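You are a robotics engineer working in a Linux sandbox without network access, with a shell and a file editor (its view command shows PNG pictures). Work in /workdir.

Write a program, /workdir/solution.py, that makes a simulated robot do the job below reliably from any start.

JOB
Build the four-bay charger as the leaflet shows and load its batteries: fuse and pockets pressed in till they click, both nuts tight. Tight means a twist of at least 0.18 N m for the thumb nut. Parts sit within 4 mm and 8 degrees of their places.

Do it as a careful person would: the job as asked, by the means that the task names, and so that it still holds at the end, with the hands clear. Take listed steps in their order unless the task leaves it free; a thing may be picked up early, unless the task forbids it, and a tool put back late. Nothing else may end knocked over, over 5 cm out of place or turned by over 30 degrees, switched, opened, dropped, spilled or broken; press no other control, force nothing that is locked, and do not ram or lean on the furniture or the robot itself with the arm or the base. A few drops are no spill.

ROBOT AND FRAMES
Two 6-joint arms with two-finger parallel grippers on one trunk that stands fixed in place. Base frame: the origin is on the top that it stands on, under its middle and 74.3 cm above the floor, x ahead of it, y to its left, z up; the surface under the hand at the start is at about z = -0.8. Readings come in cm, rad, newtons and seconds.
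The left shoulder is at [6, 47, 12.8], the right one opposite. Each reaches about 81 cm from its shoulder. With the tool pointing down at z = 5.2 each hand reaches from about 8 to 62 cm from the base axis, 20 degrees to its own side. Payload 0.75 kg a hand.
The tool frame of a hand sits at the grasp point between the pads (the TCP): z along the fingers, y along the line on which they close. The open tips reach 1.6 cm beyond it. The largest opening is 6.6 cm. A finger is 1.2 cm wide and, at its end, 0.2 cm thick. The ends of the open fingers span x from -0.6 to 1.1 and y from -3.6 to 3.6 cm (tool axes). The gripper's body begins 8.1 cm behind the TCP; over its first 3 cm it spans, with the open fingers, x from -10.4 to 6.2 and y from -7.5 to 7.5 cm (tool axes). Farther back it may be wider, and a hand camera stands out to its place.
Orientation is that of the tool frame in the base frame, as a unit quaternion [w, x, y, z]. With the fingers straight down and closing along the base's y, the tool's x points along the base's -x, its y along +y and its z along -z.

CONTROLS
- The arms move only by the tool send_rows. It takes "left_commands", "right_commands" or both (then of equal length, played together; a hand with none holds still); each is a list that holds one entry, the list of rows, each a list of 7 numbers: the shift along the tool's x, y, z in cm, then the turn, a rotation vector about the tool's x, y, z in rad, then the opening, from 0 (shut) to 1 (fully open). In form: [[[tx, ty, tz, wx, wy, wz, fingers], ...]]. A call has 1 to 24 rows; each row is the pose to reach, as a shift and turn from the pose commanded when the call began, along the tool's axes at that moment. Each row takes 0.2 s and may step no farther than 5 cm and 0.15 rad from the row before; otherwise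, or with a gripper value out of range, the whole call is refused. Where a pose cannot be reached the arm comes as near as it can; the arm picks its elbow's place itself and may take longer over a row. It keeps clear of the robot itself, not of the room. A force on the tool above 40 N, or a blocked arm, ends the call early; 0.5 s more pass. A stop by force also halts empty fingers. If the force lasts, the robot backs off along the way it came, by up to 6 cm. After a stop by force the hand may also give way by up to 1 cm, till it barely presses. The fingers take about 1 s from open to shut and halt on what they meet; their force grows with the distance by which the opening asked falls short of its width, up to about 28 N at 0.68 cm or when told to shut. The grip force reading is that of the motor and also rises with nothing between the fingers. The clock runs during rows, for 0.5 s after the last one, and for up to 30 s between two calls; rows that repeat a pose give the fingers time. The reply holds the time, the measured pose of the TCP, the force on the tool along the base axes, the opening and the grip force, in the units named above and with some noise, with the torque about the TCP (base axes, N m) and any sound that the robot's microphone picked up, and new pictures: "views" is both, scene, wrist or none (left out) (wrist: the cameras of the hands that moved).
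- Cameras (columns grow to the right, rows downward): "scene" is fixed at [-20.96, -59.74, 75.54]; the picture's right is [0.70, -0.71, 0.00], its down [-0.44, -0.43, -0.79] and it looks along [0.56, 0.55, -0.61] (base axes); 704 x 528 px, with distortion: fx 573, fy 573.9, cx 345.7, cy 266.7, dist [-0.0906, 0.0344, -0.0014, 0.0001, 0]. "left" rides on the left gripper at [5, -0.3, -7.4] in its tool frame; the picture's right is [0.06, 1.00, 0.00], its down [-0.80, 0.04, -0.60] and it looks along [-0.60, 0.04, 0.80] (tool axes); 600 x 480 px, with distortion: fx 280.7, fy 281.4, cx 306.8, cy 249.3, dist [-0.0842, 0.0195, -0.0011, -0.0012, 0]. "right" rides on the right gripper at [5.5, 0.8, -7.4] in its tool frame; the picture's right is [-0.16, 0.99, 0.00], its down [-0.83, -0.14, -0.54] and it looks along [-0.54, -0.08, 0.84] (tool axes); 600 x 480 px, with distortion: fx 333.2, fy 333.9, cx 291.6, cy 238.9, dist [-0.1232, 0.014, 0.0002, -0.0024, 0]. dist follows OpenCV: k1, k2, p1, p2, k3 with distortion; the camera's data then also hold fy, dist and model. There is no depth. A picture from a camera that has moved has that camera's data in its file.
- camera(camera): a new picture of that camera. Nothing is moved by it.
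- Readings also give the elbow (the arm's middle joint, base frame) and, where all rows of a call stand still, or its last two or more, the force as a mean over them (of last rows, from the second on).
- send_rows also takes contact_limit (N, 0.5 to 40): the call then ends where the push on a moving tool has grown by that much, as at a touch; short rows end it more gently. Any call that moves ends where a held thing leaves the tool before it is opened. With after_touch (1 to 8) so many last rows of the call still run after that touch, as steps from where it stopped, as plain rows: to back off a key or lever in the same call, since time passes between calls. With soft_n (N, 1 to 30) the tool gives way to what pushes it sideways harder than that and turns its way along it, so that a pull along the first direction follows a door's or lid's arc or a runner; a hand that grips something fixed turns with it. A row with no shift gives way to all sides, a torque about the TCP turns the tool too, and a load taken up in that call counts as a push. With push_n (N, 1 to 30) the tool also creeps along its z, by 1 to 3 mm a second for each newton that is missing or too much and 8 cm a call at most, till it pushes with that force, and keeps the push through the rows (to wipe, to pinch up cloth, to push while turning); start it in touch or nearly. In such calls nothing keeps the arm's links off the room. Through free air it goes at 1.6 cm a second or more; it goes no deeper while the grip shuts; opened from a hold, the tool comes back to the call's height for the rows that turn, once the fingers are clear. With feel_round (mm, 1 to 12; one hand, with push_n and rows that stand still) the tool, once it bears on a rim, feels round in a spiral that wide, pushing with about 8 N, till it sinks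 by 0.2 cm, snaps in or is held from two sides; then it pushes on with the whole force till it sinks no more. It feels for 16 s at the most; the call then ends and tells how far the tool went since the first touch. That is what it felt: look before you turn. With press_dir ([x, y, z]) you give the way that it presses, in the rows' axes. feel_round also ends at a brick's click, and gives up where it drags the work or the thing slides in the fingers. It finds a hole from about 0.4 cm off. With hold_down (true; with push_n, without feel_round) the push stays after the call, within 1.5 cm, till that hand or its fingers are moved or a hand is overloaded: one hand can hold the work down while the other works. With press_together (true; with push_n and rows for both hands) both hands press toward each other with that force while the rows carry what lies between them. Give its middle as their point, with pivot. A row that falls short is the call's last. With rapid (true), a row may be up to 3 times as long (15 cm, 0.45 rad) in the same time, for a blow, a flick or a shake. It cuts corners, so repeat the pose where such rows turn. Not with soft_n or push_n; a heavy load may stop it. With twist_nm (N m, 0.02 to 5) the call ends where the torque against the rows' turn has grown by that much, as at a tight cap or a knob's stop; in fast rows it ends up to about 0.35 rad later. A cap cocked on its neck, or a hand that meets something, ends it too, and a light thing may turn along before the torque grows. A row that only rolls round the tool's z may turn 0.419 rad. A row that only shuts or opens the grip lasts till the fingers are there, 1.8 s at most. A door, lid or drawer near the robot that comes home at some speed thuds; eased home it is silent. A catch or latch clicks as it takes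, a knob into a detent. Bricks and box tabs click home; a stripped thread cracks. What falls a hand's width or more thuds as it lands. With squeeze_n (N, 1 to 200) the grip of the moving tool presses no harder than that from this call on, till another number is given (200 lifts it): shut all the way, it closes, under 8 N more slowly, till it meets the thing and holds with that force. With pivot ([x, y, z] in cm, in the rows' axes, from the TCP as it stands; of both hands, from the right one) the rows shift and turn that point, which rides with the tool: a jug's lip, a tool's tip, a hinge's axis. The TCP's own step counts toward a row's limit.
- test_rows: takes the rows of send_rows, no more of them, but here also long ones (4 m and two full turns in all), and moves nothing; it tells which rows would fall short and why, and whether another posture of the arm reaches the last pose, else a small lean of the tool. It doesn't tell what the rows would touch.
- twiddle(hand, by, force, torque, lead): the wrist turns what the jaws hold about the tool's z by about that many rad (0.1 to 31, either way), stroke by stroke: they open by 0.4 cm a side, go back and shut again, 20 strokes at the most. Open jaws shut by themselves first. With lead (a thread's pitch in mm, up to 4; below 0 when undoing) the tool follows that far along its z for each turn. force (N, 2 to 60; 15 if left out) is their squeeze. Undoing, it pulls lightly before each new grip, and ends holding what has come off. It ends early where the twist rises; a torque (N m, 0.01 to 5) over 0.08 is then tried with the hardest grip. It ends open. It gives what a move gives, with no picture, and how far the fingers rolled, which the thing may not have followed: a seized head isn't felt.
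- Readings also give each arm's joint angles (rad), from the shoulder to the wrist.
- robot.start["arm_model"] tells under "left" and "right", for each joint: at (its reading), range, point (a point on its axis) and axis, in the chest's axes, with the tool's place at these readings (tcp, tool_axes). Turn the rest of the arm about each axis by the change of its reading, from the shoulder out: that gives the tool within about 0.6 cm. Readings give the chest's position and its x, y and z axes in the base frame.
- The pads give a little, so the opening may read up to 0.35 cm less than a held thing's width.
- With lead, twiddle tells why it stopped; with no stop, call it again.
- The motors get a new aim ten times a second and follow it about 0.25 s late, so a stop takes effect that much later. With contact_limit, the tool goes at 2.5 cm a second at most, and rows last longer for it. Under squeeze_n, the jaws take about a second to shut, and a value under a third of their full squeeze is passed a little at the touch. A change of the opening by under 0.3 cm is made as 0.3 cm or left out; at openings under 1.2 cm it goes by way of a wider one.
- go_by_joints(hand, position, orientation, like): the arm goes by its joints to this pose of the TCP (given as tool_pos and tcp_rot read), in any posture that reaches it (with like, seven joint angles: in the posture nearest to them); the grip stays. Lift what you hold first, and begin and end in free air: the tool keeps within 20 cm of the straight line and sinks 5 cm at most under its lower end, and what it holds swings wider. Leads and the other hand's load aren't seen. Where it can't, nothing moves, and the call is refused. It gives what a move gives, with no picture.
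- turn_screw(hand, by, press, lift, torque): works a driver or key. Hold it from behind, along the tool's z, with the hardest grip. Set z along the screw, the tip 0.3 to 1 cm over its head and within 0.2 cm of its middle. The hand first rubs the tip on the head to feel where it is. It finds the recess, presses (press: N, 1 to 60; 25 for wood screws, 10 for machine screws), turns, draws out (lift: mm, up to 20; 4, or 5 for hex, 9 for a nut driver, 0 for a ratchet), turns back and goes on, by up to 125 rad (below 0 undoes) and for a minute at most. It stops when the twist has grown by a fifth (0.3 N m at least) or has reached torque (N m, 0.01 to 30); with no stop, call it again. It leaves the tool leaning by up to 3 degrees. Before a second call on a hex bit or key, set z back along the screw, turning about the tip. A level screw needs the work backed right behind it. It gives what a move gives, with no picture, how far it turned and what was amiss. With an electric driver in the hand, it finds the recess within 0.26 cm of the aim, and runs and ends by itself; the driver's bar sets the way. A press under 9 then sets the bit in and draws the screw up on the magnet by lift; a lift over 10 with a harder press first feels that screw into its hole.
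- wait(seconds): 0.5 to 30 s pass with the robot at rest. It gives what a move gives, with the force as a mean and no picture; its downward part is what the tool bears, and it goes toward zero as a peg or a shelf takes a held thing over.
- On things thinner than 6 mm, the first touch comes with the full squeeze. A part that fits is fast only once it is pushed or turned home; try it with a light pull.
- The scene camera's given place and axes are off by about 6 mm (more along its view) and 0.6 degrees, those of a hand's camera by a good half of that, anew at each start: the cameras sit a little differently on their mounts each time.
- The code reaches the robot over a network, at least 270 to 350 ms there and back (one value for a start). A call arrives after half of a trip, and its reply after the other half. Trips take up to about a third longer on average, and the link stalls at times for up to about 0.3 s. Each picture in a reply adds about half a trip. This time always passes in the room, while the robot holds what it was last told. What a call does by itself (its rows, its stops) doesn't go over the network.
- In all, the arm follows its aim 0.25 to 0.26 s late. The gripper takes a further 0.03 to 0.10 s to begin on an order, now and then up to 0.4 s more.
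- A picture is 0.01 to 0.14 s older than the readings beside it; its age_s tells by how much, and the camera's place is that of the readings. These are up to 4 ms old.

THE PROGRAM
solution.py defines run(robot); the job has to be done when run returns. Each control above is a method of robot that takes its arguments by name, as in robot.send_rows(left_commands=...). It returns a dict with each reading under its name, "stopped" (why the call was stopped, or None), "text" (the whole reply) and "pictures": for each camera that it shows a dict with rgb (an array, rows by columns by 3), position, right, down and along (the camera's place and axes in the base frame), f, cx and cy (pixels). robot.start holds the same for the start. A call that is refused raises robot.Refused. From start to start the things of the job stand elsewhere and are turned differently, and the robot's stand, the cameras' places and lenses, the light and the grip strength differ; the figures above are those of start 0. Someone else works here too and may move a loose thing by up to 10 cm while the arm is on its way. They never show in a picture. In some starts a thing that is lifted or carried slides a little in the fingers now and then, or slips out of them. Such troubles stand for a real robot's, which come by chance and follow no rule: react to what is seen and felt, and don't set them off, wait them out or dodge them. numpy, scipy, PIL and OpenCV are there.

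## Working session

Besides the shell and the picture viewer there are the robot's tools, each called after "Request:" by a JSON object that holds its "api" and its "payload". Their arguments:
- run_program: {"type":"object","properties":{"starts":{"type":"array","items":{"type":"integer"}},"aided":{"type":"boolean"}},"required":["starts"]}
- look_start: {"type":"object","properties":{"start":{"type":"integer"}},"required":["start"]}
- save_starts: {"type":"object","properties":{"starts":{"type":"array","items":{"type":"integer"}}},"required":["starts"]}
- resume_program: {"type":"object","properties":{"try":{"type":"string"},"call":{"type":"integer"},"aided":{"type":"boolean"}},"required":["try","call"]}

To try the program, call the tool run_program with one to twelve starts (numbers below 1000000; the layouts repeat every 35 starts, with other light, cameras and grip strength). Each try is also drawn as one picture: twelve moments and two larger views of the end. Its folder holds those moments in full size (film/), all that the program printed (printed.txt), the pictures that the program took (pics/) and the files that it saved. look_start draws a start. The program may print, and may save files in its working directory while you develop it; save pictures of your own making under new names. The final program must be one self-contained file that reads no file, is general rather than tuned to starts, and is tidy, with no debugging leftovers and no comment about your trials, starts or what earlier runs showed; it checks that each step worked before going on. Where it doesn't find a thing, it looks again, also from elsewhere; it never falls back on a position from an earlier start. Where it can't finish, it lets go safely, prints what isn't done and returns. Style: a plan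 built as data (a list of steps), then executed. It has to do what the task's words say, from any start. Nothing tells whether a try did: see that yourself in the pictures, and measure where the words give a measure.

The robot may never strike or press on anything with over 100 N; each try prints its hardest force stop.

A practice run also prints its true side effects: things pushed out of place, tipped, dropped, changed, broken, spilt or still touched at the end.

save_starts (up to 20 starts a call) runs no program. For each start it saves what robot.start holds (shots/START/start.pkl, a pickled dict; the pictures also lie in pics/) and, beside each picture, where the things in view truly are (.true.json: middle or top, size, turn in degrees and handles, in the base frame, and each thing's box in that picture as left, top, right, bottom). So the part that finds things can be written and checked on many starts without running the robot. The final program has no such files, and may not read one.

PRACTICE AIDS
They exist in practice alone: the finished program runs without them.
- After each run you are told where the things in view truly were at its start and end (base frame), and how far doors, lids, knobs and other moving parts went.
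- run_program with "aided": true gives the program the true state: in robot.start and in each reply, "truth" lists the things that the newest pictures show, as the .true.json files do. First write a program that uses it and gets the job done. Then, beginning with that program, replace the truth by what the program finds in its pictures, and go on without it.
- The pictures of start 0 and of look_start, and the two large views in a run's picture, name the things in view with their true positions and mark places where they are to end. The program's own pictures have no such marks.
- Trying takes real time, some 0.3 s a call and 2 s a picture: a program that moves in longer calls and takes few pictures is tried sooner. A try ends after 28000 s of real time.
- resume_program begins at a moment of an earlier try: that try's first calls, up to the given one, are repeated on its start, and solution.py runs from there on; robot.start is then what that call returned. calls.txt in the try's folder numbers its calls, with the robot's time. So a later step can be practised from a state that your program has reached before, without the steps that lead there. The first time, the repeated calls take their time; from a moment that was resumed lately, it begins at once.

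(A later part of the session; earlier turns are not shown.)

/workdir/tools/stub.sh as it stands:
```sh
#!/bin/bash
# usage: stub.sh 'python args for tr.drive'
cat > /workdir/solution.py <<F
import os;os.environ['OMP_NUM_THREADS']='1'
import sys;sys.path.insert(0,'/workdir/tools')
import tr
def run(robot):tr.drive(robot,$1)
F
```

Request:
{"api": "run_program", "payload": {"starts": [20,21,22,23,24,25,26,27,28,29,30,31]}}

```text
start 20: the program ran to its end; ended at 2444 s after 1234 calls; force stops 0; side effects: none; picture: runs/054_start20/film.png
truly, at the start (base frame, cm): charger chassis middle [13.6, 5.0, 3.1], turned -86.0 degrees; power supply middle [30.1, 12.4, 1.2], turned 61.0 degrees; circuit card middle [40.3, 15.4, 2.1], turned 117.0 degrees; circuit card middle [41.9, 12.3, 2.1], turned 117.0 degrees; circuit card middle [43.1, 10.3, 2.1], turned 116.0 degrees; circuit card middle [44.8, 7.3, 2.1], turned 117.0 degrees; cooling fan middle [35.1, -7.1, 1.5], turned 67.0 degrees; capacitor middle [20.4, -8.6, 1.3], turned -67.0 degrees; charger cover middle [38.4, 30.5, 3.3], turned -83.0 degrees; training pack middle [23.1, -30.1, 3.7], turned 100.0 degrees; training pack middle [27.5, -29.3, 3.7], turned 100.0 degrees; training pack middle [31.8, -28.6, 3.7], turned 100.0 degrees; training pack middle [36.1, -27.8, 3.7], turned 100.0 degrees; fuse middle [26.4, 0.6, 0.0], turned 107.0 degrees; thumb nut middle [44.0, -22.5, 0.4], turned -8.0 degrees; thumb nut middle [42.1, -5.3, 0.4], turned -30.0 degrees
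truly, at the end (base frame, cm): charger chassis middle [13.5, 4.9, 3.1], turned -86.0 degrees; charger cover middle [13.5, 4.9, 4.0], turned 93.0 degrees; training pack middle [17.7, 9.2, 9.3], turned -87.0 degrees; training pack middle [8.9, 8.6, 9.3], turned -87.0 degrees; training pack middle [18.2, 1.2, 9.3], turned -87.0 degrees; training pack middle [9.2, 0.8, 9.3], turned -87.0 degrees; thumb nut middle [13.0, 13.3, 6.2], turned 82.0 degrees; thumb nut middle [14.0, -3.4, 6.2], turned -84.0 degrees; battery pocket middle [8.8, 8.6, 6.3], turned -86.0 degrees; battery pocket middle [9.2, 0.7, 6.3], turned 94.0 degrees; battery pocket middle [18.2, 1.3, 6.3], turned -87.0 degrees; battery pocket middle [17.7, 9.1, 6.3], turned -87.0 degrees; cross hub middle [33.4, -44.4, 0.5], turned -129.0 degrees; loading coil middle [41.4, -41.0, 2.0], turned 57.0 degrees; knurled collar middle [40.0, -47.5, 0.3], turned 67.0 degrees; copper sleeve middle [26.2, -60.0, 2.2], turned -51.0 degrees
The fuse: it came down on the rim.
The cover: it came down on the rim.
The charger is built and loaded.

start 21: the program ran to its end; ended at 2391 s after 1197 calls; force stops 0; side effects: none; picture: runs/054_start21/film.png
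truly, at the start (base frame, cm): charger chassis middle [31.7, -11.9, 3.5], turned -96.0 degrees; power supply middle [15.9, -3.0, 1.6], turned 65.0 degrees; circuit card middle [48.8, -1.9, 2.4], turned 88.0 degrees; circuit card middle [49.3, -4.0, 2.4], turned 84.0 degrees; circuit card middle [48.6, -8.7, 2.4], turned 88.0 degrees; circuit card middle [48.5, -10.8, 2.4], turned -93.0 degrees; cooling fan middle [28.4, 7.3, 1.9], turned 136.0 degrees; capacitor middle [44.2, -20.8, 1.6], turned 61.0 degrees; charger cover middle [46.5, 15.4, 3.6], turned -95.0 degrees; training pack middle [18.7, -43.8, 4.0], turned 100.0 degrees; training pack middle [22.9, -43.0, 4.0], turned 100.0 degrees; training pack middle [27.2, -42.3, 4.0], turned 100.0 degrees; training pack middle [31.5, -41.6, 4.0], turned 100.0 degrees; fuse middle [10.9, -12.1, 0.4], turned -67.0 degrees; thumb nut middle [32.6, 6.9, 0.7], turned 179.0 degrees; thumb nut middle [46.8, -26.9, 0.7], turned -138.0 degrees
truly, at the end (base frame, cm): charger chassis middle [31.3, -12.0, 3.5], turned -98.0 degrees; charger cover middle [31.3, -11.9, 4.4], turned -97.0 degrees; training pack middle [26.4, -15.1, 9.5], turned -98.0 degrees; training pack middle [35.1, -16.4, 9.5], turned -97.0 degrees; training pack middle [27.4, -7.4, 9.5], turned -98.0 degrees; training pack middle [36.2, -8.6, 9.5], turned -97.0 degrees; thumb nut middle [30.2, -20.2, 6.5], turned -23.0 degrees; thumb nut middle [32.4, -3.7, 6.5], turned 31.0 degrees; battery pocket middle [35.2, -16.3, 6.6], turned -97.0 degrees; battery pocket middle [26.4, -15.2, 6.6], turned 83.0 degrees; battery pocket middle [36.2, -8.7, 6.6], turned -97.0 degrees; battery pocket middle [27.4, -7.5, 6.6], turned 83.0 degrees; battery holder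 middle [25.1, -42.7, 1.0], turned 10.0 degrees; knurled collar middle [31.2, -54.5, 0.7], turned 41.0 degrees; fuse holder middle [32.6, -30.7, 0.8], turned -120.0 degrees; loading coil middle [41.4, -59.5, 2.5], turned 116.0 degrees
The charger is built and loaded.

start 22: the program ran to its end; ended at 4364 s after 1899 calls; force stops 1, the hardest at 56 N; side effects: none; picture: runs/054_start22/film.png
truly, at the start (base frame, cm): charger chassis middle [29.3, -2.7, 2.6], turned 111.0 degrees; power supply middle [40.0, -44.9, 0.7], turned 17.0 degrees; circuit card middle [40.5, 3.4, 1.6], turned 108.0 degrees; circuit card middle [41.5, 0.1, 1.6], turned 108.0 degrees; circuit card middle [42.6, -4.4, 1.6], turned 103.0 degrees; circuit card middle [43.6, -6.3, 1.6], turned -73.0 degrees; cooling fan middle [9.0, 5.2, 1.0], turned 100.0 degrees; capacitor middle [29.5, -20.8, 0.8], turned -44.0 degrees; charger cover middle [39.4, 25.0, 2.7], turned -93.0 degrees; training pack middle [39.5, -34.4, 3.2], turned -79.0 degrees; training pack middle [43.8, -33.8, 3.2], turned -84.0 degrees; training pack middle [48.1, -33.1, 3.2], turned 99.0 degrees; training pack middle [52.4, -32.5, 3.2], turned 99.0 degrees; fuse middle [42.5, -19.4, -0.5], turned -172.0 degrees; thumb nut middle [38.4, 10.3, -0.1], turned -39.0 degrees; thumb nut middle [29.9, -25.8, -0.1], turned -158.0 degrees
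truly, at the end (base frame, cm): charger chassis middle [29.0, -3.0, 2.6], turned 109.0 degrees; charger cover middle [29.0, -3.0, 3.5], turned -70.0 degrees; training pack middle [39.5, -34.4, 3.2], turned -79.0 degrees; training pack middle [43.8, -33.8, 3.2], turned -84.0 degrees; training pack middle [48.1, -33.1, 3.2], turned 99.0 degrees; training pack middle [52.4, -32.5, 3.2], turned 99.0 degrees; thumb nut middle [26.2, 4.9, 5.6], turned 85.0 degrees; thumb nut middle [31.8, -10.8, 5.6], turned -88.0 degrees; battery pocket middle [26.1, -8.1, 5.7], turned -71.0 degrees; battery pocket middle [12.2, 35.2, 0.2], turned 69.0 degrees; battery pocket middle [23.5, -0.8, 5.7], turned 110.0 degrees; battery pocket middle [34.4, -5.2, 5.7], turned 109.0 degrees; copper sleeve middle [28.1, -58.6, 1.7], turned -110.0 degrees; knurled collar middle [33.6, -57.6, -0.2], turned 130.0 degrees; loading coil middle [50.6, -47.3, 1.7], turned 105.0 degrees; battery holder middle [45.9, -33.4, 0.1], turned 9.0 degrees
The nut: it is not where it was.
The pocket: it slipped in the fingers.
The pocket: no grip brings it to its seat.
The pocket: no grip brings it to its seat.
The pocket: no grip brings it to its seat.
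The pocket: the fingers did not get hold of it.
The pocket: no grip brings it to its seat.
The pocket: it cannot be dragged into the open.
The pocket: no grip brings it to its seat.
The pocket: no grip brings it to its seat.
The pocket: no grip brings it to its seat.
The pocket: no grip brings it to its seat.
The pocket: it cannot be dragged into the open.
The pocket: no grip brings it to its seat.
The pocket: no grip brings it to its seat.
The pocket: no grip brings it to its seat.
The pocket: no grip brings it to its seat.
Held up: the pocket could not be fitted.
The pocket: no grip brings it to its seat.
The pocket: no grip brings it to its seat.
The pocket: no grip brings it to its seat.
The pocket: no grip brings it to its seat.
The pocket: no grip brings it to its seat.
The pocket: it cannot be dragged into the open.
The pocket: no grip brings it to its seat.
The pocket: no grip brings it to its seat.
The pocket: no grip brings it to its seat.
The pocket: no grip brings it to its seat.
The pocket: it cannot be dragged into the open.
The pocket: no grip brings it to its seat.
The pocket: no grip brings it to its seat.
The pocket: no grip brings it to its seat.
The pocket: no grip brings it to its seat.
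Held up: the pocket could not be fitted.
One view is left out: the left arm was held up on its way (stopped in row 16 (left hand): the force on the tool passed its limit at 56 N (the readings are from after the stop); the commanded pose is now the measured one).
The pocket: no grip brings it to its seat.
The pocket: no grip brings it to its seat.
The pocket: no grip brings it to its seat.
The pocket: no grip brings it to its seat.
The pocket: no grip brings it to its seat.
The pocket: it cannot be dragged into the open.
The pocket: no grip brings it to its seat.
The pocket: no grip brings it to its seat.
The pocket: no grip brings it to its seat.
The pocket: no grip brings it to its seat.
The pocket: it cannot be dragged into the open.
The pocket: no grip brings it to its seat.
The pocket: no grip brings it to its seat.
The pocket: no grip brings it to its seat.
The pocket: no grip brings it to its seat.
Held up: the pocket could not be fitted.
Not fitted: pocket, pack, pack, pack, pack.

start 23: the program ran to its end; ended at 2405 s after 1203 calls; force stops 0; side effects: none; picture: runs/054_start23/film.png
truly, at the start (base frame, cm): charger chassis middle [28.8, -8.1, 3.6], turned -82.0 degrees; power supply middle [11.0, -5.6, 1.6], turned 105.0 degrees; circuit card middle [41.2, -2.0, 2.5], turned 98.0 degrees; circuit card middle [41.0, -4.1, 2.5], turned 102.0 degrees; circuit card middle [41.7, -7.7, 2.5], turned 102.0 degrees; circuit card middle [42.4, -11.2, 2.5], turned 103.0 degrees; cooling fan middle [10.5, -27.7, 1.9], turned -164.0 degrees; capacitor middle [36.9, -24.7, 1.7], turned 12.0 degrees; charger cover middle [49.2, 25.4, 3.8], turned 4.0 degrees; training pack middle [27.7, -40.5, 4.2], turned 101.0 degrees; training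 pack middle [32.2, -39.5, 4.2], turned 101.0 degrees; training pack middle [36.7, -38.6, 4.2], turned 101.0 degrees; training pack middle [41.2, -37.7, 4.2], turned 101.0 degrees; fuse middle [27.2, -50.2, 0.4], turned 56.0 degrees; thumb nut middle [44.6, -28.3, 0.7], turned -95.0 degrees; thumb nut middle [11.0, -20.3, 0.7], turned 172.0 degrees
truly, at the end (base frame, cm): charger chassis middle [28.7, -8.2, 3.6], turned -83.0 degrees; charger cover middle [28.7, -8.2, 4.6], turned -83.0 degrees; training pack middle [23.4, -4.8, 10.0], turned -82.0 degrees; training pack middle [32.8, -3.6, 10.0], turned -83.0 degrees; training pack middle [33.9, -11.7, 10.0], turned -83.0 degrees; training pack middle [24.5, -12.9, 10.0], turned -82.0 degrees; thumb nut middle [29.8, -16.9, 6.8], turned -46.0 degrees; thumb nut middle [27.6, 0.5, 6.8], turned -132.0 degrees; battery pocket middle [32.8, -3.5, 6.9], turned 97.0 degrees; battery pocket middle [33.9, -11.7, 6.9], turned 97.0 degrees; battery pocket middle [23.5, -4.7, 6.9], turned 98.0 degrees; battery pocket middle [24.5, -12.9, 6.9], turned 97.0 degrees; battery holder middle [34.5, -39.1, 1.0], turned 11.0 degrees; loading coil middle [46.2, -53.4, 2.5], turned 147.0 degrees; fuse holder middle [33.2, -31.0, 0.8], turned -80.0 degrees; knurled collar middle [37.2, -58.5, 0.7], turned 144.0 degrees
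The capacitor: it is not where it was.
The fuse: no grip brings it to its seat.
The fuse: no grip brings it to its seat.
The fuse: no grip brings it to its seat.
The fuse: no grip brings it to its seat.
The pack: it slipped in the fingers.
The charger is built and loaded.

start 24: the program ran to its end; ended at 2271 s after 1156 calls; force stops 0; side effects: none; picture: runs/054_start24/film.png
truly, at the start (base frame, cm): charger chassis middle [32.3, -9.1, 3.6], turned -102.0 degrees; power supply middle [26.6, 10.9, 1.6], turned -137.0 degrees; circuit card middle [47.1, -2.0, 2.5], turned 82.0 degrees; circuit card middle [46.7, -7.2, 2.5], turned 76.0 degrees; circuit card middle [46.1, -9.3, 2.5], turned 81.0 degrees; circuit card middle [45.6, -13.0, 2.5], turned -98.0 degrees; cooling fan middle [28.3, -22.7, 1.9], turned -83.0 degrees; capacitor middle [42.9, -16.7, 1.6], turned -132.0 degrees; charger cover middle [43.7, 29.4, 3.8], turned -103.0 degrees; training pack middle [27.1, -36.4, 4.3], turned 97.0 degrees; training pack middle [31.8, -35.8, 4.3], turned 97.0 degrees; training pack middle [36.5, -35.2, 4.3], turned 97.0 degrees; training pack middle [41.2, -34.6, 4.3], turned -85.0 degrees; fuse middle [18.0, -7.1, 0.3], turned -111.0 degrees; thumb nut middle [21.2, -33.3, 0.6], turned -36.0 degrees; thumb nut middle [46.8, -36.2, 0.6], turned -75.0 degrees
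truly, at the end (base frame, cm): charger chassis middle [31.9, -9.4, 3.6], turned -101.0 degrees; charger cover middle [32.0, -9.4, 4.6], turned -101.0 degrees; training pack middle [28.0, -4.4, 10.3], turned -101.0 degrees; training pack middle [37.5, -6.2, 10.3], turned -101.0 degrees; training pack middle [35.9, -14.5, 10.3], turned -101.0 degrees; training pack middle [26.4, -12.6, 10.3], turned -101.0 degrees; thumb nut middle [30.2, -18.3, 6.9], turned 87.0 degrees; thumb nut middle [33.7, -0.4, 6.9], turned -124.0 degrees; battery pocket middle [35.9, -14.5, 7.1], turned 80.0 degrees; battery pocket middle [28.0, -4.4, 7.1], turned -101.0 degrees; battery pocket middle [37.5, -6.2, 7.1], turned 79.0 degrees; battery pocket middle [26.4, -12.7, 7.1], turned 79.0 degrees; knurled collar middle [34.0, -52.3, 0.5], turned 51.0 degrees; battery holder middle [34.1, -35.5, 1.0], turned 7.0 degrees; loading coil middle [46.4, -57.2, 2.3], turned 102.0 degrees; cross hub middle [19.6, -53.9, 0.7], turned -35.0 degrees
The cover: it slipped in the fingers.
The pocket: it is not where it was.
The charger is built and loaded.

start 25: the program ran to its end; ended at 2449 s after 1238 calls; force stops 0; side effects: none; picture: runs/054_start25/film.png
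truly, at the start (base frame, cm): charger chassis middle [31.2, -4.7, 3.6], turned -88.0 degrees; power supply middle [27.7, -39.9, 1.6], turned -11.0 degrees; circuit card middle [44.5, 3.4, 2.5], turned 97.0 degrees; circuit card middle [44.9, -0.3, 2.5], turned 97.0 degrees; circuit card middle [45.2, -2.4, 2.5], turned 92.0 degrees; circuit card middle [46.5, -6.3, 2.5], turned 95.0 degrees; capacitor middle [31.7, -19.9, 1.6], turned -95.0 degrees; charger cover middle [41.9, 35.4, 3.8], turned 12.0 degrees; training pack middle [40.4, -35.6, 4.3], turned 91.0 degrees; training pack middle [45.2, -35.5, 4.3], turned 91.0 degrees; training pack middle [50.0, -35.4, 4.3], turned 91.0 degrees; training pack middle [54.7, -35.2, 4.3], turned 91.0 degrees; fuse middle [39.0, -45.1, 0.3], turned 107.0 degrees; thumb nut middle [21.0, -27.8, 0.6], turned 74.0 degrees; thumb nut middle [28.1, -28.6, 0.6], turned -134.0 degrees; battery pocket middle [12.9, 16.0, 1.0], turned 32.0 degrees
truly, at the end (base frame, cm): charger chassis middle [31.1, -4.7, 3.6], turned -88.0 degrees; charger cover middle [31.0, -4.8, 4.6], turned -88.0 degrees; training pack middle [35.6, -0.4, 10.3], turned -88.0 degrees; training pack middle [25.9, -0.8, 10.3], turned -88.0 degrees; training pack middle [36.0, -9.0, 10.3], turned -88.0 degrees; training pack middle [26.4, -9.2, 10.3], turned -88.0 degrees; thumb nut middle [30.8, 4.4, 6.9], turned -97.0 degrees; thumb nut middle [31.4, -13.8, 6.9], turned -97.0 degrees; battery pocket middle [35.8, -0.4, 7.1], turned 92.0 degrees; battery pocket middle [26.0, -0.8, 7.1], turned 92.0 degrees; battery pocket middle [36.1, -8.9, 7.1], turned 92.0 degrees; battery pocket middle [26.3, -9.3, 7.1], turned 92.0 degrees; knurled collar middle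 [42.5, -51.8, 0.5], turned 66.0 degrees; loading coil middle [49.0, -49.9, 2.2], turned 103.0 degrees; cross hub middle [25.0, -58.2, 0.7], turned -70.0 degrees; battery holder middle [47.5, -35.4, 1.0], turned 1.0 degrees
The nut: the fingers did not get hold of it.
The charger is built and loaded.

start 26: the program ran to its end; ended at 2428 s after 1218 calls; force stops 0; side effects: none; picture: runs/054_start26/film.png
truly, at the start (base frame, cm): charger chassis middle [18.1, 2.1, 2.7], turned 101.0 degrees; power supply middle [0.2, -23.6, 0.8], turned -71.0 degrees; circuit card middle [33.5, -4.7, 1.6], turned 78.0 degrees; circuit card middle [32.7, -8.0, 1.6], turned 76.0 degrees; circuit card middle [32.0, -11.3, 1.6], turned 78.0 degrees; circuit card middle [31.2, -14.7, 1.6], turned 78.0 degrees; cooling fan middle [19.1, -11.2, 1.1], turned 95.0 degrees; capacitor middle [16.5, -20.1, 0.8], turned -120.0 degrees; charger cover middle [35.2, 24.7, 2.8], turned -85.0 degrees; training pack middle [24.7, -34.6, 3.2], turned 98.0 degrees; training pack middle [29.0, -33.9, 3.2], turned 98.0 degrees; training pack middle [33.3, -33.3, 3.2], turned 98.0 degrees; training pack middle [37.6, -32.7, 3.2], turned 98.0 degrees; fuse middle [44.2, -30.4, -0.4], turned -13.0 degrees; thumb nut middle [29.3, 5.0, -0.1], turned 20.0 degrees; thumb nut middle [40.7, -21.5, -0.1], turned -56.0 degrees
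truly, at the end (base frame, cm): charger chassis middle [17.8, 2.3, 2.7], turned 100.0 degrees; charger cover middle [17.9, 2.3, 3.6], turned 101.0 degrees; training pack middle [21.5, 7.0, 8.7], turned 101.0 degrees; training pack middle [14.3, -2.3, 8.7], turned 101.0 degrees; training pack middle [23.0, -0.6, 8.7], turned 101.0 degrees; training pack middle [12.8, 5.4, 8.7], turned 101.0 degrees; thumb nut middle [16.4, 10.5, 5.7], turned -170.0 degrees; thumb nut middle [19.3, -5.9, 5.7], turned -65.0 degrees; battery pocket middle [14.2, -2.3, 5.8], turned 101.0 degrees; battery pocket middle [12.8, 5.3, 5.8], turned 101.0 degrees; battery pocket middle [21.5, 7.0, 5.8], turned -80.0 degrees; battery pocket middle [23.0, -0.6, 5.8], turned -79.0 degrees; loading coil middle [33.9, -54.9, 1.8], turned 133.0 degrees; knurled collar middle [28.7, -47.3, -0.1], turned 59.0 degrees; battery holder middle [31.2, -33.6, 0.2], turned 8.0 degrees; insulator middle [38.5, -56.9, 0.1], turned -42.0 degrees
The charger is built and loaded.

start 27: the program ran to its end; ended at 2506 s after 1235 calls; force stops 0; side effects: none; picture: runs/054_start27/film.png
truly, at the start (base frame, cm): charger chassis middle [24.2, -11.3, 3.3], turned 77.0 degrees; power supply middle [52.2, -36.4, 1.3], turned 107.0 degrees; circuit card middle [41.0, 0.1, 2.2], turned 75.0 degrees; circuit card middle [39.6, -4.8, 2.2], turned 79.0 degrees; circuit card middle [38.1, -8.2, 2.2], turned 75.0 degrees; circuit card middle [38.1, -10.7, 2.2], turned 75.0 degrees; cooling fan middle [14.5, -30.3, 1.6], turned -85.0 degrees; capacitor middle [19.2, -25.4, 1.3], turned 81.0 degrees; charger cover middle [44.7, 23.4, 3.5], turned -82.0 degrees; training pack middle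 [26.5, -35.7, 4.0], turned 74.0 degrees; training pack middle [31.1, -37.1, 4.0], turned 74.0 degrees; training pack middle [35.7, -38.4, 4.0], turned 74.0 degrees; training pack middle [40.2, -39.8, 4.0], turned 74.0 degrees; fuse middle [29.2, -46.3, 0.0], turned -149.0 degrees; thumb nut middle [37.2, 8.3, 0.3], turned -81.0 degrees; thumb nut middle [47.9, -12.6, 0.3], turned -153.0 degrees
truly, at the end (base frame, cm): charger chassis middle [24.2, -11.3, 3.3], turned 77.0 degrees; charger cover middle [24.2, -11.4, 4.3], turned -103.0 degrees; training pack middle [28.0, -16.6, 10.0], turned 77.0 degrees; training pack middle [18.6, -14.5, 10.0], turned 77.0 degrees; training pack middle [20.4, -6.2, 10.0], turned 78.0 degrees; training pack middle [29.9, -8.3, 10.0], turned 77.0 degrees; thumb nut middle [26.2, -2.4, 6.6], turned 5.0 degrees; thumb nut middle [22.1, -20.2, 6.6], turned -155.0 degrees; battery pocket middle [20.4, -6.2, 6.8], turned 77.0 degrees; battery pocket middle [28.0, -16.7, 6.8], turned -103.0 degrees; battery pocket middle [29.9, -8.4, 6.8], turned 77.0 degrees; battery pocket middle [18.5, -14.5, 6.8], turned 77.0 degrees; loading coil middle [38.4, -50.7, 2.1], turned 47.0 degrees; battery holder middle [33.3, -37.7, 0.6], turned -16.0 degrees; knurled collar middle [29.8, -52.1, 0.2], turned 66.0 degrees; cross hub middle [21.7, -58.6, 0.5], turned -78.0 degrees
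The fuse: the fingers did not get hold of it.
The charger is built and loaded.

start 28: the program ran to its end; ended at 2361 s after 1173 calls; force stops 0; side effects: none; picture: runs/054_start28/film.png
truly, at the start (base frame, cm): charger chassis middle [29.6, -3.0, 3.1], turned -90.0 degrees; power supply middle [28.9, 19.5, 0.9], turned 64.0 degrees; circuit card middle [43.4, -2.4, 1.9], turned 96.0 degrees; circuit card middle [44.0, -4.6, 1.9], turned 96.0 degrees; circuit card middle [44.4, -8.4, 1.9], turned 94.0 degrees; circuit card middle [44.7, -12.2, 1.9], turned 96.0 degrees; cooling fan middle [23.7, -36.7, 1.3], turned -163.0 degrees; capacitor middle [39.2, -48.2, 1.0], turned 68.0 degrees; charger cover middle [47.6, 36.1, 3.2], turned -48.0 degrees; training pack middle [32.7, -34.7, 3.7], turned 77.0 degrees; training pack middle [37.5, -35.7, 3.7], turned 77.0 degrees; training pack middle [42.3, -36.8, 3.7], turned 77.0 degrees; training pack middle [47.0, -37.9, 3.7], turned 77.0 degrees; fuse middle [34.0, -49.0, -0.4], turned -116.0 degrees; thumb nut middle [26.7, -18.5, 0.0], turned 25.0 degrees; thumb nut middle [18.8, -29.6, 0.0], turned -150.0 degrees
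truly, at the end (base frame, cm): charger chassis middle [29.4, -3.0, 3.1], turned -89.0 degrees; charger cover middle [29.5, -3.0, 4.1], turned -90.0 degrees; training pack middle [34.3, 1.3, 9.9], turned -89.0 degrees; training pack middle [24.5, 1.4, 9.9], turned -90.0 degrees; training pack middle [34.4, -7.2, 9.9], turned -90.0 degrees; training pack middle [24.6, -7.3, 9.9], turned -90.0 degrees; thumb nut middle [29.5, -12.3, 6.4], turned -41.0 degrees; thumb nut middle [29.4, 6.3, 6.4], turned -123.0 degrees; battery pocket middle [24.5, -7.3, 6.6], turned 90.0 degrees; battery pocket middle [34.4, 1.4, 6.6], turned 91.0 degrees; battery pocket middle [34.5, -7.3, 6.6], turned -90.0 degrees; battery pocket middle [24.5, 1.4, 6.6], turned 90.0 degrees; battery holder middle [39.8, -36.3, 0.3], turned -13.0 degrees; loading coil middle [46.5, -52.2, 1.6], turned 95.0 degrees; cross hub middle [27.4, -57.5, 0.0], turned -36.0 degrees; knurled collar middle [35.6, -58.2, -0.2], turned 105.0 degrees
The charger is built and loaded.

start 29: the program ran to its end; ended at 2210 s after 1109 calls; force stops 0; side effects: none; picture: runs/054_start29/film.png
truly, at the start (base frame, cm): charger chassis middle [25.8, 0.8, 3.0], turned -87.0 degrees; power supply middle [11.0, -17.9, 0.9], turned 118.0 degrees; circuit card middle [38.8, 7.1, 1.9], turned 89.0 degrees; circuit card middle [38.9, 3.3, 1.9], turned 91.0 degrees; circuit card middle [38.7, 1.3, 1.9], turned 92.0 degrees; circuit card middle [39.0, -4.1, 1.9], turned 91.0 degrees; cooling fan middle [38.8, -12.8, 1.2], turned -154.0 degrees; capacitor middle [0.7, -7.7, 1.0], turned -54.0 degrees; charger cover middle [35.7, 27.5, 3.2], turned -96.0 degrees; training pack middle [12.8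, -33.6, 3.6], turned 104.0 degrees; training pack middle [17.5, -32.4, 3.6], turned 104.0 degrees; training pack middle [22.1, -31.2, 3.6], turned 104.0 degrees; training pack middle [26.7, -30.1, 3.6], turned 104.0 degrees; fuse middle [41.3, -26.7, -0.4], turned -107.0 degrees; thumb nut middle [33.8, -26.4, 0.0], turned -85.0 degrees; thumb nut middle [9.4, 7.6, 0.0], turned -171.0 degrees
truly, at the end (base frame, cm): charger chassis middle [25.7, 0.7, 3.0], turned -88.0 degrees; charger cover middle [25.8, 0.6, 4.0], turned 92.0 degrees; training pack middle [21.1, -3.8, 9.7], turned -87.0 degrees; training pack middle [30.4, 5.1, 9.7], turned -88.0 degrees; training pack middle [20.7, 4.6, 9.7], turned -88.0 degrees; training pack middle [30.9, -3.4, 9.7], turned -88.0 degrees; thumb nut middle [26.1, -8.4, 6.3], turned 67.0 degrees; battery pocket middle [20.7, 4.7, 6.4], turned 93.0 degrees; battery pocket middle [21.1, -3.8, 6.4], turned -87.0 degrees; battery pocket middle [30.8, -3.4, 6.4], turned 92.0 degrees; battery pocket middle [30.5, 5.1, 6.4], turned -88.0 degrees; knurled collar middle [37.4, -45.3, -0.2], turned 93.0 degrees; cross hub middle [23.6, -46.4, 0.1], turned -61.0 degrees; loading coil middle [43.7, -45.1, 1.6], turned 149.0 degrees; clamp disc middle [28.4, -58.5, -0.1], turned -94.0 degrees; insulator middle [42.1, -55.9, 0.1], turned -66.0 degrees
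The fuse: it slipped in the fingers.
The charger is built and loaded.

start 30: the program ran to its end; ended at 2307 s after 1183 calls; force stops 0; side effects: none; picture: runs/054_start30/film.png
truly, at the start (base frame, cm): charger chassis middle [30.8, -7.5, 3.3], turned -97.0 degrees; power supply middle [25.4, -29.5, 1.2], turned 71.0 degrees; circuit card middle [45.0, 1.9, 2.2], turned 94.0 degrees; circuit card middle [45.2, -1.9, 2.2], turned 94.0 degrees; circuit card middle [46.1, -4.2, 2.2], turned -87.0 degrees; circuit card middle [45.8, -9.4, 2.2], turned 94.0 degrees; cooling fan middle [26.4, -52.0, 1.5], turned -2.0 degrees; capacitor middle [51.2, -38.4, 1.3], turned 11.0 degrees; charger cover middle [45.2, 16.8, 3.5], turned -99.0 degrees; training pack middle [24.5, -40.1, 3.9], turned 92.0 degrees; training pack middle [29.3, -40.0, 3.9], turned -87.0 degrees; training pack middle [34.1, -39.8, 3.9], turned 92.0 degrees; training pack middle [38.9, -39.6, 3.9], turned 92.0 degrees; fuse middle [45.1, -16.5, -0.1], turned -155.0 degrees; thumb nut middle [43.4, -33.1, 0.3], turned 80.0 degrees; thumb nut middle [18.4, -45.9, 0.3], turned -101.0 degrees
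truly, at the end (base frame, cm): charger chassis middle [30.5, -7.7, 3.3], turned -97.0 degrees; charger cover middle [30.6, -7.8, 4.3], turned -97.0 degrees; training pack middle [34.9, -12.6, 10.0], turned -97.0 degrees; training pack middle [35.9, -4.2, 10.0], turned -98.0 degrees; training pack middle [26.2, -2.9, 10.0], turned -97.0 degrees; training pack middle [25.2, -11.4, 10.0], turned -98.0 degrees; thumb nut middle [31.7, 1.4, 6.6], turned -21.0 degrees; thumb nut middle [29.4, -16.8, 6.6], turned -94.0 degrees; battery pocket middle [26.3, -3.0, 6.8], turned 83.0 degrees; battery pocket middle [34.9, -12.7, 6.8], turned 83.0 degrees; battery pocket middle [25.2, -11.4, 6.8], turned -97.0 degrees; battery pocket middle [36.0, -4.2, 6.8], turned -98.0 degrees; battery holder middle [31.7, -39.9, 0.6], turned 2.0 degrees; loading coil middle [43.4, -55.5, 2.0], turned 95.0 degrees; fuse holder middle [35.1, -28.8, 0.4], turned -122.0 degrees; new display middle [46.6, 62.4, 2.1], turned -96.0 degrees
The nut: no grip brings it to its seat.
The nut: no grip brings it to its seat.
The charger is built and loaded.

start 31: the program ran to its end; ended at 2432 s after 1182 calls; force stops 0; side effects: none; picture: runs/054_start31/film.png
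truly, at the start (base frame, cm): charger chassis middle [19.4, 2.4, 3.5], turned 2.0 degrees; power supply middle [18.1, -19.5, 1.4], turned -89.0 degrees; circuit card middle [43.6, 9.3, 2.4], turned 114.0 degrees; circuit card middle [45.1, 5.8, 2.4], turned 114.0 degrees; circuit card middle [46.6, 2.3, 2.4], turned 114.0 degrees; circuit card middle [48.1, -1.2, 2.4], turned 114.0 degrees; cooling fan middle [49.5, -22.1, 1.8], turned 162.0 degrees; charger cover middle [45.5, 37.5, 3.7], turned -7.0 degrees; training pack middle [29.8, -21.7, 4.2], turned 65.0 degrees; training pack middle [34.2, -23.7, 4.2], turned 65.0 degrees; training pack middle [38.6, -25.7, 4.2], turned 65.0 degrees; training pack middle [43.0, -27.8, 4.2], turned 65.0 degrees; fuse middle [36.1, 5.7, 0.1], turned 44.0 degrees; thumb nut middle [41.7, -7.6, 0.5], turned 125.0 degrees; thumb nut middle [26.4, -16.4, 0.5], turned 160.0 degrees; battery pocket middle [-0.3, 24.4, 0.9], turned 66.0 degrees
truly, at the end (base frame, cm): charger chassis middle [19.3, 2.1, 3.5], turned 1.0 degrees; charger cover middle [19.3, 2.0, 4.5], turned -179.0 degrees; training pack middle [14.8, 6.9, 10.3], turned 1.0 degrees; training pack middle [15.2, -3.1, 10.3], turned 2.0 degrees; training pack middle [23.5, 7.2, 10.3], turned 2.0 degrees; training pack middle [23.7, -2.9, 10.3], turned 2.0 degrees; thumb nut middle [10.0, 1.8, 6.9], turned -172.0 degrees; thumb nut middle [28.6, 2.3, 6.9], turned -78.0 degrees; battery pocket middle [23.8, -2.8, 7.0], turned 1.0 degrees; battery pocket middle [23.5, 7.1, 7.0], turned 2.0 degrees; battery pocket middle [15.1, -3.0, 7.0], turned 1.0 degrees; battery pocket middle [14.9, 6.9, 7.0], turned 1.0 degrees; cross hub middle [32.0, -41.6, 0.6], turned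 -74.0 degrees; knurled collar middle [36.6, -49.1, 0.3], turned 62.0 degrees; copper sleeve middle [31.3, -60.8, 2.2], turned -64.0 degrees; clamp disc middle [42.5, -52.9, 0.3], turned -114.0 degrees
The charger is built and loaded.
```

View /workdir/runs/054_start22/film.png

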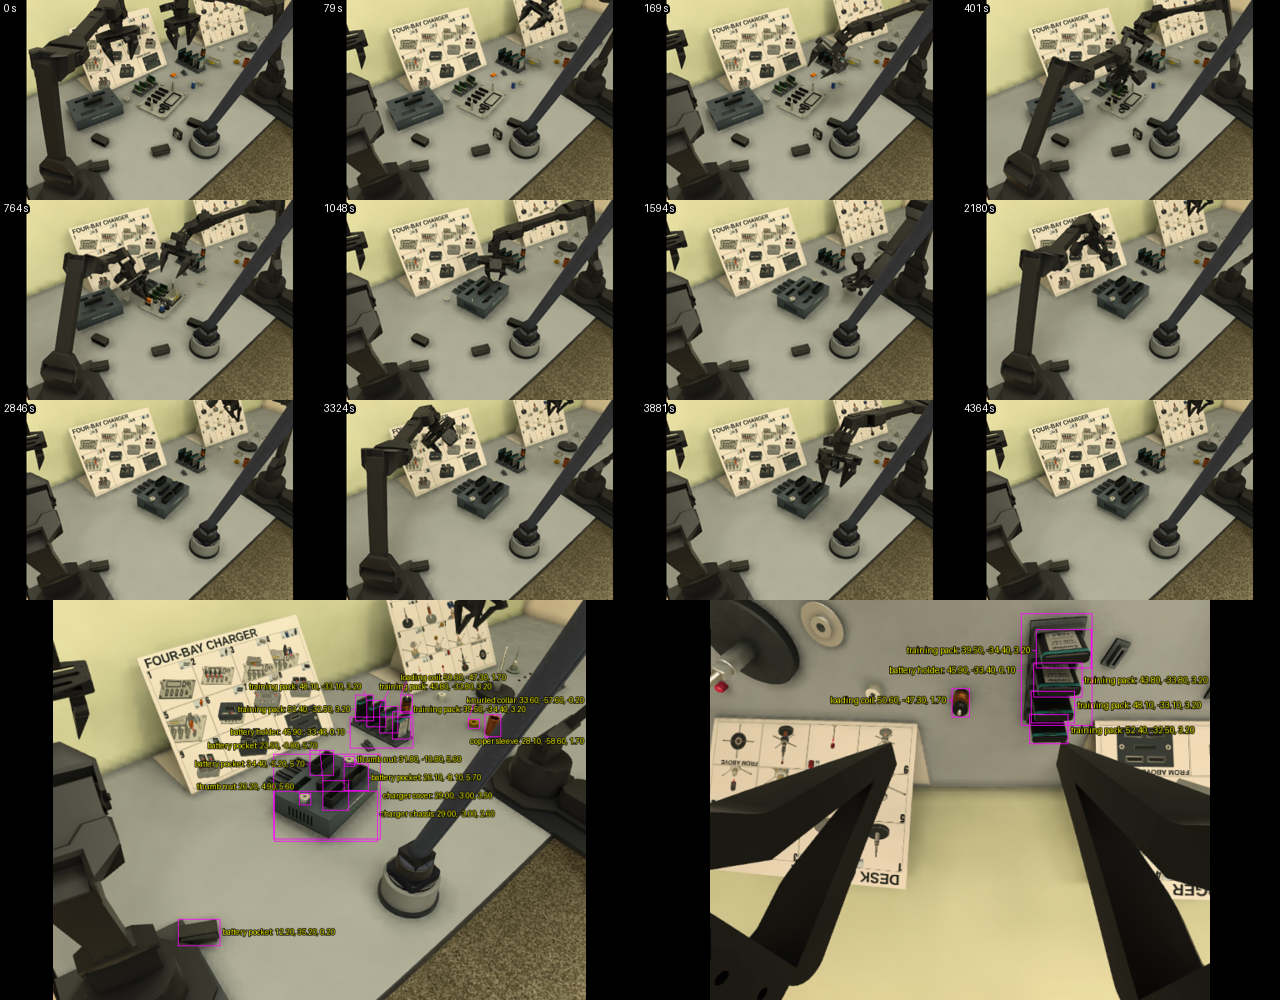

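```bash
cd /workdir; ls runs/054_start22 runs/054_start29/film; ls runs/054_start22/pics | wc -l; ls runs/054_start22/pics | tail -4; tail -3 runs/054_start22/calls.txt | cut -c1-250; grep -n -i "stop" runs/054_start22/calls.txt | grep -v twist | cut -c1-250 | head
```

```text
runs/054_start22:
calls.txt
film
film.png
pics
printed.txt
solution.py

runs/054_start29/film:
00_0s.png
01_52s.png
02_110s.png
03_186s.png
04_326s.png
05_505s.png
06_774s.png
07_958s.png
08_1181s.png
09_1461s.png
10_1802s.png
11_2210s.png
1244
994_left.json
994_left.png
997_left.json
997_left.png
1897 4359.2 s send_rows
1898 4360.2 s go_by_joints
1899 4363.5 s send_rows
```

```bash
cd /workdir/tools; ./stub.sh "None,0"; cat ../solution.py
```

```text
import os;os.environ['OMP_NUM_THREADS']='1'
import sys;sys.path.insert(0,'/workdir/tools')
import tr
def run(robot):tr.drive(robot,None,0)
```

Request:
{"api": "run_program", "payload": {"starts": [22,57,92,23,30], "aided": true}}

```text
start 22: the program ran to its end; ended at 244 s after 101 calls; force stops 0; side effects: none; picture: runs/055_start22/film.png
truly, at the start (base frame, cm): charger chassis middle [29.3, -2.7, 2.6], turned 111.0 degrees; power supply middle [40.0, -44.9, 0.7], turned 17.0 degrees; circuit card middle [40.5, 3.4, 1.6], turned 108.0 degrees; circuit card middle [41.5, 0.1, 1.6], turned 108.0 degrees; circuit card middle [42.6, -4.4, 1.6], turned 103.0 degrees; circuit card middle [43.6, -6.3, 1.6], turned -73.0 degrees; cooling fan middle [9.0, 5.2, 1.0], turned 100.0 degrees; capacitor middle [29.5, -20.8, 0.8], turned -44.0 degrees; charger cover middle [39.4, 25.0, 2.7], turned -93.0 degrees; training pack middle [39.5, -34.4, 3.2], turned -79.0 degrees; training pack middle [43.8, -33.8, 3.2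], turned -84.0 degrees; training pack middle [48.1, -33.1, 3.2], turned 99.0 degrees; training pack middle [52.4, -32.5, 3.2], turned 99.0 degrees; fuse middle [42.5, -19.4, -0.5], turned -172.0 degrees; thumb nut middle [38.4, 10.3, -0.1], turned -39.0 degrees; thumb nut middle [29.9, -25.8, -0.1], turned -158.0 degrees
truly, at the end (base frame, cm): charger chassis middle [29.3, -2.7, 2.6], turned 111.0 degrees; power supply middle [40.0, -44.9, 0.7], turned 17.0 degrees; circuit card middle [40.5, 3.4, 1.6], turned 108.0 degrees; circuit card middle [41.5, 0.1, 1.6], turned 108.0 degrees; circuit card middle [42.6, -4.4, 1.6], turned 103.0 degrees; circuit card middle [43.6, -6.3, 1.6], turned -73.0 degrees; cooling fan middle [9.0, 5.2, 1.0], turned 100.0 degrees; capacitor middle [29.5, -20.8, 0.8], turned -44.0 degrees; charger cover middle [39.4, 25.0, 2.7], turned -93.0 degrees; training pack middle [39.5, -34.4, 3.2], turned -79.0 degrees; training pack middle [43.8, -33.8, 3.2], turned -84.0 degrees; training pack middle [48.1, -33.1, 3.2], turned 99.0 degrees; training pack middle [52.4, -32.5, 3.2], turned 99.0 degrees; fuse middle [42.5, -19.4, -0.5], turned -172.0 degrees; thumb nut middle [38.4, 10.3, -0.1], turned -39.0 degrees; thumb nut middle [29.9, -25.8, -0.1], turned -158.0 degrees
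DONE
cpu 34

start 57: the program ran to its end; ended at 243 s after 104 calls; force stops 0; side effects: none; picture: runs/055_start57/film.png
truly, at the start (base frame, cm): charger chassis middle [29.3, -2.7, 2.6], turned 111.0 degrees; power supply middle [40.0, -44.9, 0.7], turned 17.0 degrees; circuit card middle [40.5, 3.4, 1.6], turned 108.0 degrees; circuit card middle [41.5, 0.1, 1.6], turned 108.0 degrees; circuit card middle [42.6, -4.4, 1.6], turned 103.0 degrees; circuit card middle [43.6, -6.3, 1.6], turned -73.0 degrees; cooling fan middle [9.0, 5.2, 1.0], turned 100.0 degrees; capacitor middle [29.5, -20.8, 0.8], turned -44.0 degrees; charger cover middle [39.4, 25.0, 2.7], turned -93.0 degrees; training pack middle [39.5, -34.4, 3.2], turned -79.0 degrees; training pack middle [43.8, -33.8, 3.2], turned -84.0 degrees; training pack middle [48.1, -33.1, 3.2], turned 99.0 degrees; training pack middle [52.4, -32.5, 3.2], turned 99.0 degrees; fuse middle [42.5, -19.4, -0.5], turned -172.0 degrees; thumb nut middle [38.4, 10.3, -0.1], turned -39.0 degrees; thumb nut middle [29.9, -25.8, -0.1], turned -158.0 degrees
truly, at the end (base frame, cm): charger chassis middle [29.3, -2.7, 2.6], turned 111.0 degrees; power supply middle [40.0, -44.9, 0.7], turned 17.0 degrees; circuit card middle [40.5, 3.4, 1.6], turned 108.0 degrees; circuit card middle [41.5, 0.1, 1.6], turned 108.0 degrees; circuit card middle [42.6, -4.4, 1.6], turned 103.0 degrees; circuit card middle [43.6, -6.3, 1.6], turned -73.0 degrees; cooling fan middle [9.0, 5.2, 1.0], turned 100.0 degrees; capacitor middle [29.5, -20.8, 0.8], turned -44.0 degrees; charger cover middle [39.4, 25.0, 2.7], turned -93.0 degrees; training pack middle [39.5, -34.4, 3.2], turned -79.0 degrees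; training pack middle [43.8, -33.8, 3.2], turned -84.0 degrees; training pack middle [48.1, -33.1, 3.2], turned 99.0 degrees; training pack middle [52.4, -32.5, 3.2], turned 99.0 degrees; fuse middle [42.5, -19.4, -0.5], turned -172.0 degrees; thumb nut middle [38.4, 10.3, -0.1], turned -39.0 degrees; thumb nut middle [29.9, -25.8, -0.1], turned -158.0 degrees
DONE
cpu 38

start 92: the program ran to its end; ended at 233 s after 101 calls; force stops 0; side effects: none; picture: runs/055_start92/film.png
truly, at the start (base frame, cm): charger chassis middle [29.3, -2.7, 2.6], turned 111.0 degrees; power supply middle [40.0, -44.9, 0.7], turned 17.0 degrees; circuit card middle [40.5, 3.4, 1.6], turned 108.0 degrees; circuit card middle [41.5, 0.1, 1.6], turned 108.0 degrees; circuit card middle [42.6, -4.4, 1.6], turned 103.0 degrees; circuit card middle [43.6, -6.3, 1.6], turned -73.0 degrees; cooling fan middle [9.0, 5.2, 1.0], turned 100.0 degrees; capacitor middle [29.5, -20.8, 0.8], turned -44.0 degrees; charger cover middle [39.4, 25.0, 2.7], turned -93.0 degrees; training pack middle [39.5, -34.4, 3.2], turned -79.0 degrees; training pack middle [43.8, -33.8, 3.2], turned -84.0 degrees; training pack middle [48.1, -33.1, 3.2], turned 99.0 degrees; training pack middle [52.4, -32.5, 3.2], turned 99.0 degrees; fuse middle [42.5, -19.4, -0.5], turned -172.0 degrees; thumb nut middle [38.4, 10.3, -0.1], turned -39.0 degrees; thumb nut middle [29.9, -25.8, -0.1], turned -158.0 degrees
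truly, at the end (base frame, cm): charger chassis middle [29.3, -2.7, 2.6], turned 111.0 degrees; power supply middle [40.0, -44.9, 0.7], turned 17.0 degrees; circuit card middle [40.5, 3.4, 1.6], turned 108.0 degrees; circuit card middle [41.5, 0.1, 1.6], turned 108.0 degrees; circuit card middle [42.6, -4.4, 1.6], turned 103.0 degrees; circuit card middle [43.6, -6.3, 1.6], turned -73.0 degrees; cooling fan middle [9.0, 5.2, 1.0], turned 100.0 degrees; capacitor middle [29.5, -20.8, 0.8], turned -44.0 degrees; charger cover middle [39.4, 25.0, 2.7], turned -93.0 degrees; training pack middle [39.5, -34.4, 3.2], turned -79.0 degrees; training pack middle [43.8, -33.8, 3.2], turned -84.0 degrees; training pack middle [48.1, -33.1, 3.2], turned 99.0 degrees; training pack middle [52.4, -32.5, 3.2], turned 99.0 degrees; fuse middle [42.5, -19.4, -0.5], turned -172.0 degrees; thumb nut middle [38.4, 10.3, -0.1], turned -39.0 degrees; thumb nut middle [29.9, -25.8, -0.1], turned -158.0 degrees
DONE
cpu 39

start 23: the program ran to its end; ended at 236 s after 101 calls; force stops 0; side effects: none; picture: runs/055_start23/film.png
truly, at the start (base frame, cm): charger chassis middle [28.8, -8.1, 3.6], turned -82.0 degrees; power supply middle [11.0, -5.6, 1.6], turned 105.0 degrees; circuit card middle [41.2, -2.0, 2.5], turned 98.0 degrees; circuit card middle [41.0, -4.1, 2.5], turned 102.0 degrees; circuit card middle [41.7, -7.7, 2.5], turned 102.0 degrees; circuit card middle [42.4, -11.2, 2.5], turned 103.0 degrees; cooling fan middle [10.5, -27.7, 1.9], turned -164.0 degrees; capacitor middle [36.9, -24.7, 1.7], turned 12.0 degrees; charger cover middle [49.2, 25.4, 3.8], turned 4.0 degrees; training pack middle [27.7, -40.5, 4.2], turned 101.0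 degrees; training pack middle [32.2, -39.5, 4.2], turned 101.0 degrees; training pack middle [36.7, -38.6, 4.2], turned 101.0 degrees; training pack middle [41.2, -37.7, 4.2], turned 101.0 degrees; fuse middle [27.2, -50.2, 0.4], turned 56.0 degrees; thumb nut middle [44.6, -28.3, 0.7], turned -95.0 degrees; thumb nut middle [11.0, -20.3, 0.7], turned 172.0 degrees
truly, at the end (base frame, cm): charger chassis middle [28.8, -8.1, 3.6], turned -82.0 degrees; power supply middle [11.0, -5.6, 1.6], turned 105.0 degrees; circuit card middle [41.2, -2.0, 2.5], turned 98.0 degrees; circuit card middle [41.0, -4.1, 2.5], turned 102.0 degrees; circuit card middle [41.7, -7.7, 2.5], turned 102.0 degrees; circuit card middle [42.4, -11.2, 2.5], turned 103.0 degrees; cooling fan middle [10.5, -27.7, 1.9], turned -164.0 degrees; capacitor middle [36.9, -24.7, 1.7], turned 12.0 degrees; charger cover middle [49.2, 25.4, 3.8], turned 4.0 degrees; training pack middle [27.7, -40.5, 4.2], turned 101.0 degrees; training pack middle [32.2, -39.5, 4.2], turned 101.0 degrees; training pack middle [36.7, -38.6, 4.2], turned 101.0 degrees; training pack middle [41.2, -37.7, 4.2], turned 101.0 degrees; fuse middle [27.2, -50.2, 0.4], turned 56.0 degrees; thumb nut middle [44.6, -28.3, 0.7], turned -95.0 degrees; thumb nut middle [11.0, -20.3, 0.7], turned 172.0 degrees
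DONE
cpu 33

start 30: the program ran to its end; ended at 231 s after 102 calls; force stops 0; side effects: none; picture: runs/055_start30/film.png
truly, at the start (base frame, cm): charger chassis middle [30.8, -7.5, 3.3], turned -97.0 degrees; power supply middle [25.4, -29.5, 1.2], turned 71.0 degrees; circuit card middle [45.0, 1.9, 2.2], turned 94.0 degrees; circuit card middle [45.2, -1.9, 2.2], turned 94.0 degrees; circuit card middle [46.1, -4.2, 2.2], turned -87.0 degrees; circuit card middle [45.8, -9.4, 2.2], turned 94.0 degrees; cooling fan middle [26.4, -52.0, 1.5], turned -2.0 degrees; capacitor middle [51.2, -38.4, 1.3], turned 11.0 degrees; charger cover middle [45.2, 16.8, 3.5], turned -99.0 degrees; training pack middle [24.5, -40.1, 3.9], turned 92.0 degrees; training pack middle [29.3, -40.0, 3.9], turned -87.0 degrees; training pack middle [34.1, -39.8, 3.9], turned 92.0 degrees; training pack middle [38.9, -39.6, 3.9], turned 92.0 degrees; fuse middle [45.1, -16.5, -0.1], turned -155.0 degrees; thumb nut middle [43.4, -33.1, 0.3], turned 80.0 degrees; thumb nut middle [18.4, -45.9, 0.3], turned -101.0 degrees
truly, at the end (base frame, cm): charger chassis middle [30.8, -7.5, 3.3], turned -97.0 degrees; power supply middle [25.4, -29.5, 1.2], turned 71.0 degrees; circuit card middle [45.0, 1.9, 2.2], turned 94.0 degrees; circuit card middle [45.2, -1.9, 2.2], turned 94.0 degrees; circuit card middle [46.1, -4.2, 2.2], turned -87.0 degrees; circuit card middle [45.8, -9.4, 2.2], turned 94.0 degrees; cooling fan middle [26.4, -52.0, 1.5], turned -2.0 degrees; capacitor middle [51.2, -38.4, 1.3], turned 11.0 degrees; charger cover middle [45.2, 16.8, 3.5], turned -99.0 degrees; training pack middle [24.5, -40.1, 3.9], turned 92.0 degrees;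 training pack middle [29.3, -40.0, 3.9], turned -87.0 degrees; training pack middle [34.1, -39.8, 3.9], turned 92.0 degrees; training pack middle [38.9, -39.6, 3.9], turned 92.0 degrees; fuse middle [45.1, -16.5, -0.1], turned -155.0 degrees; thumb nut middle [43.4, -33.1, 0.3], turned 80.0 degrees; thumb nut middle [18.4, -45.9, 0.3], turned -101.0 degrees
DONE
cpu 32
```

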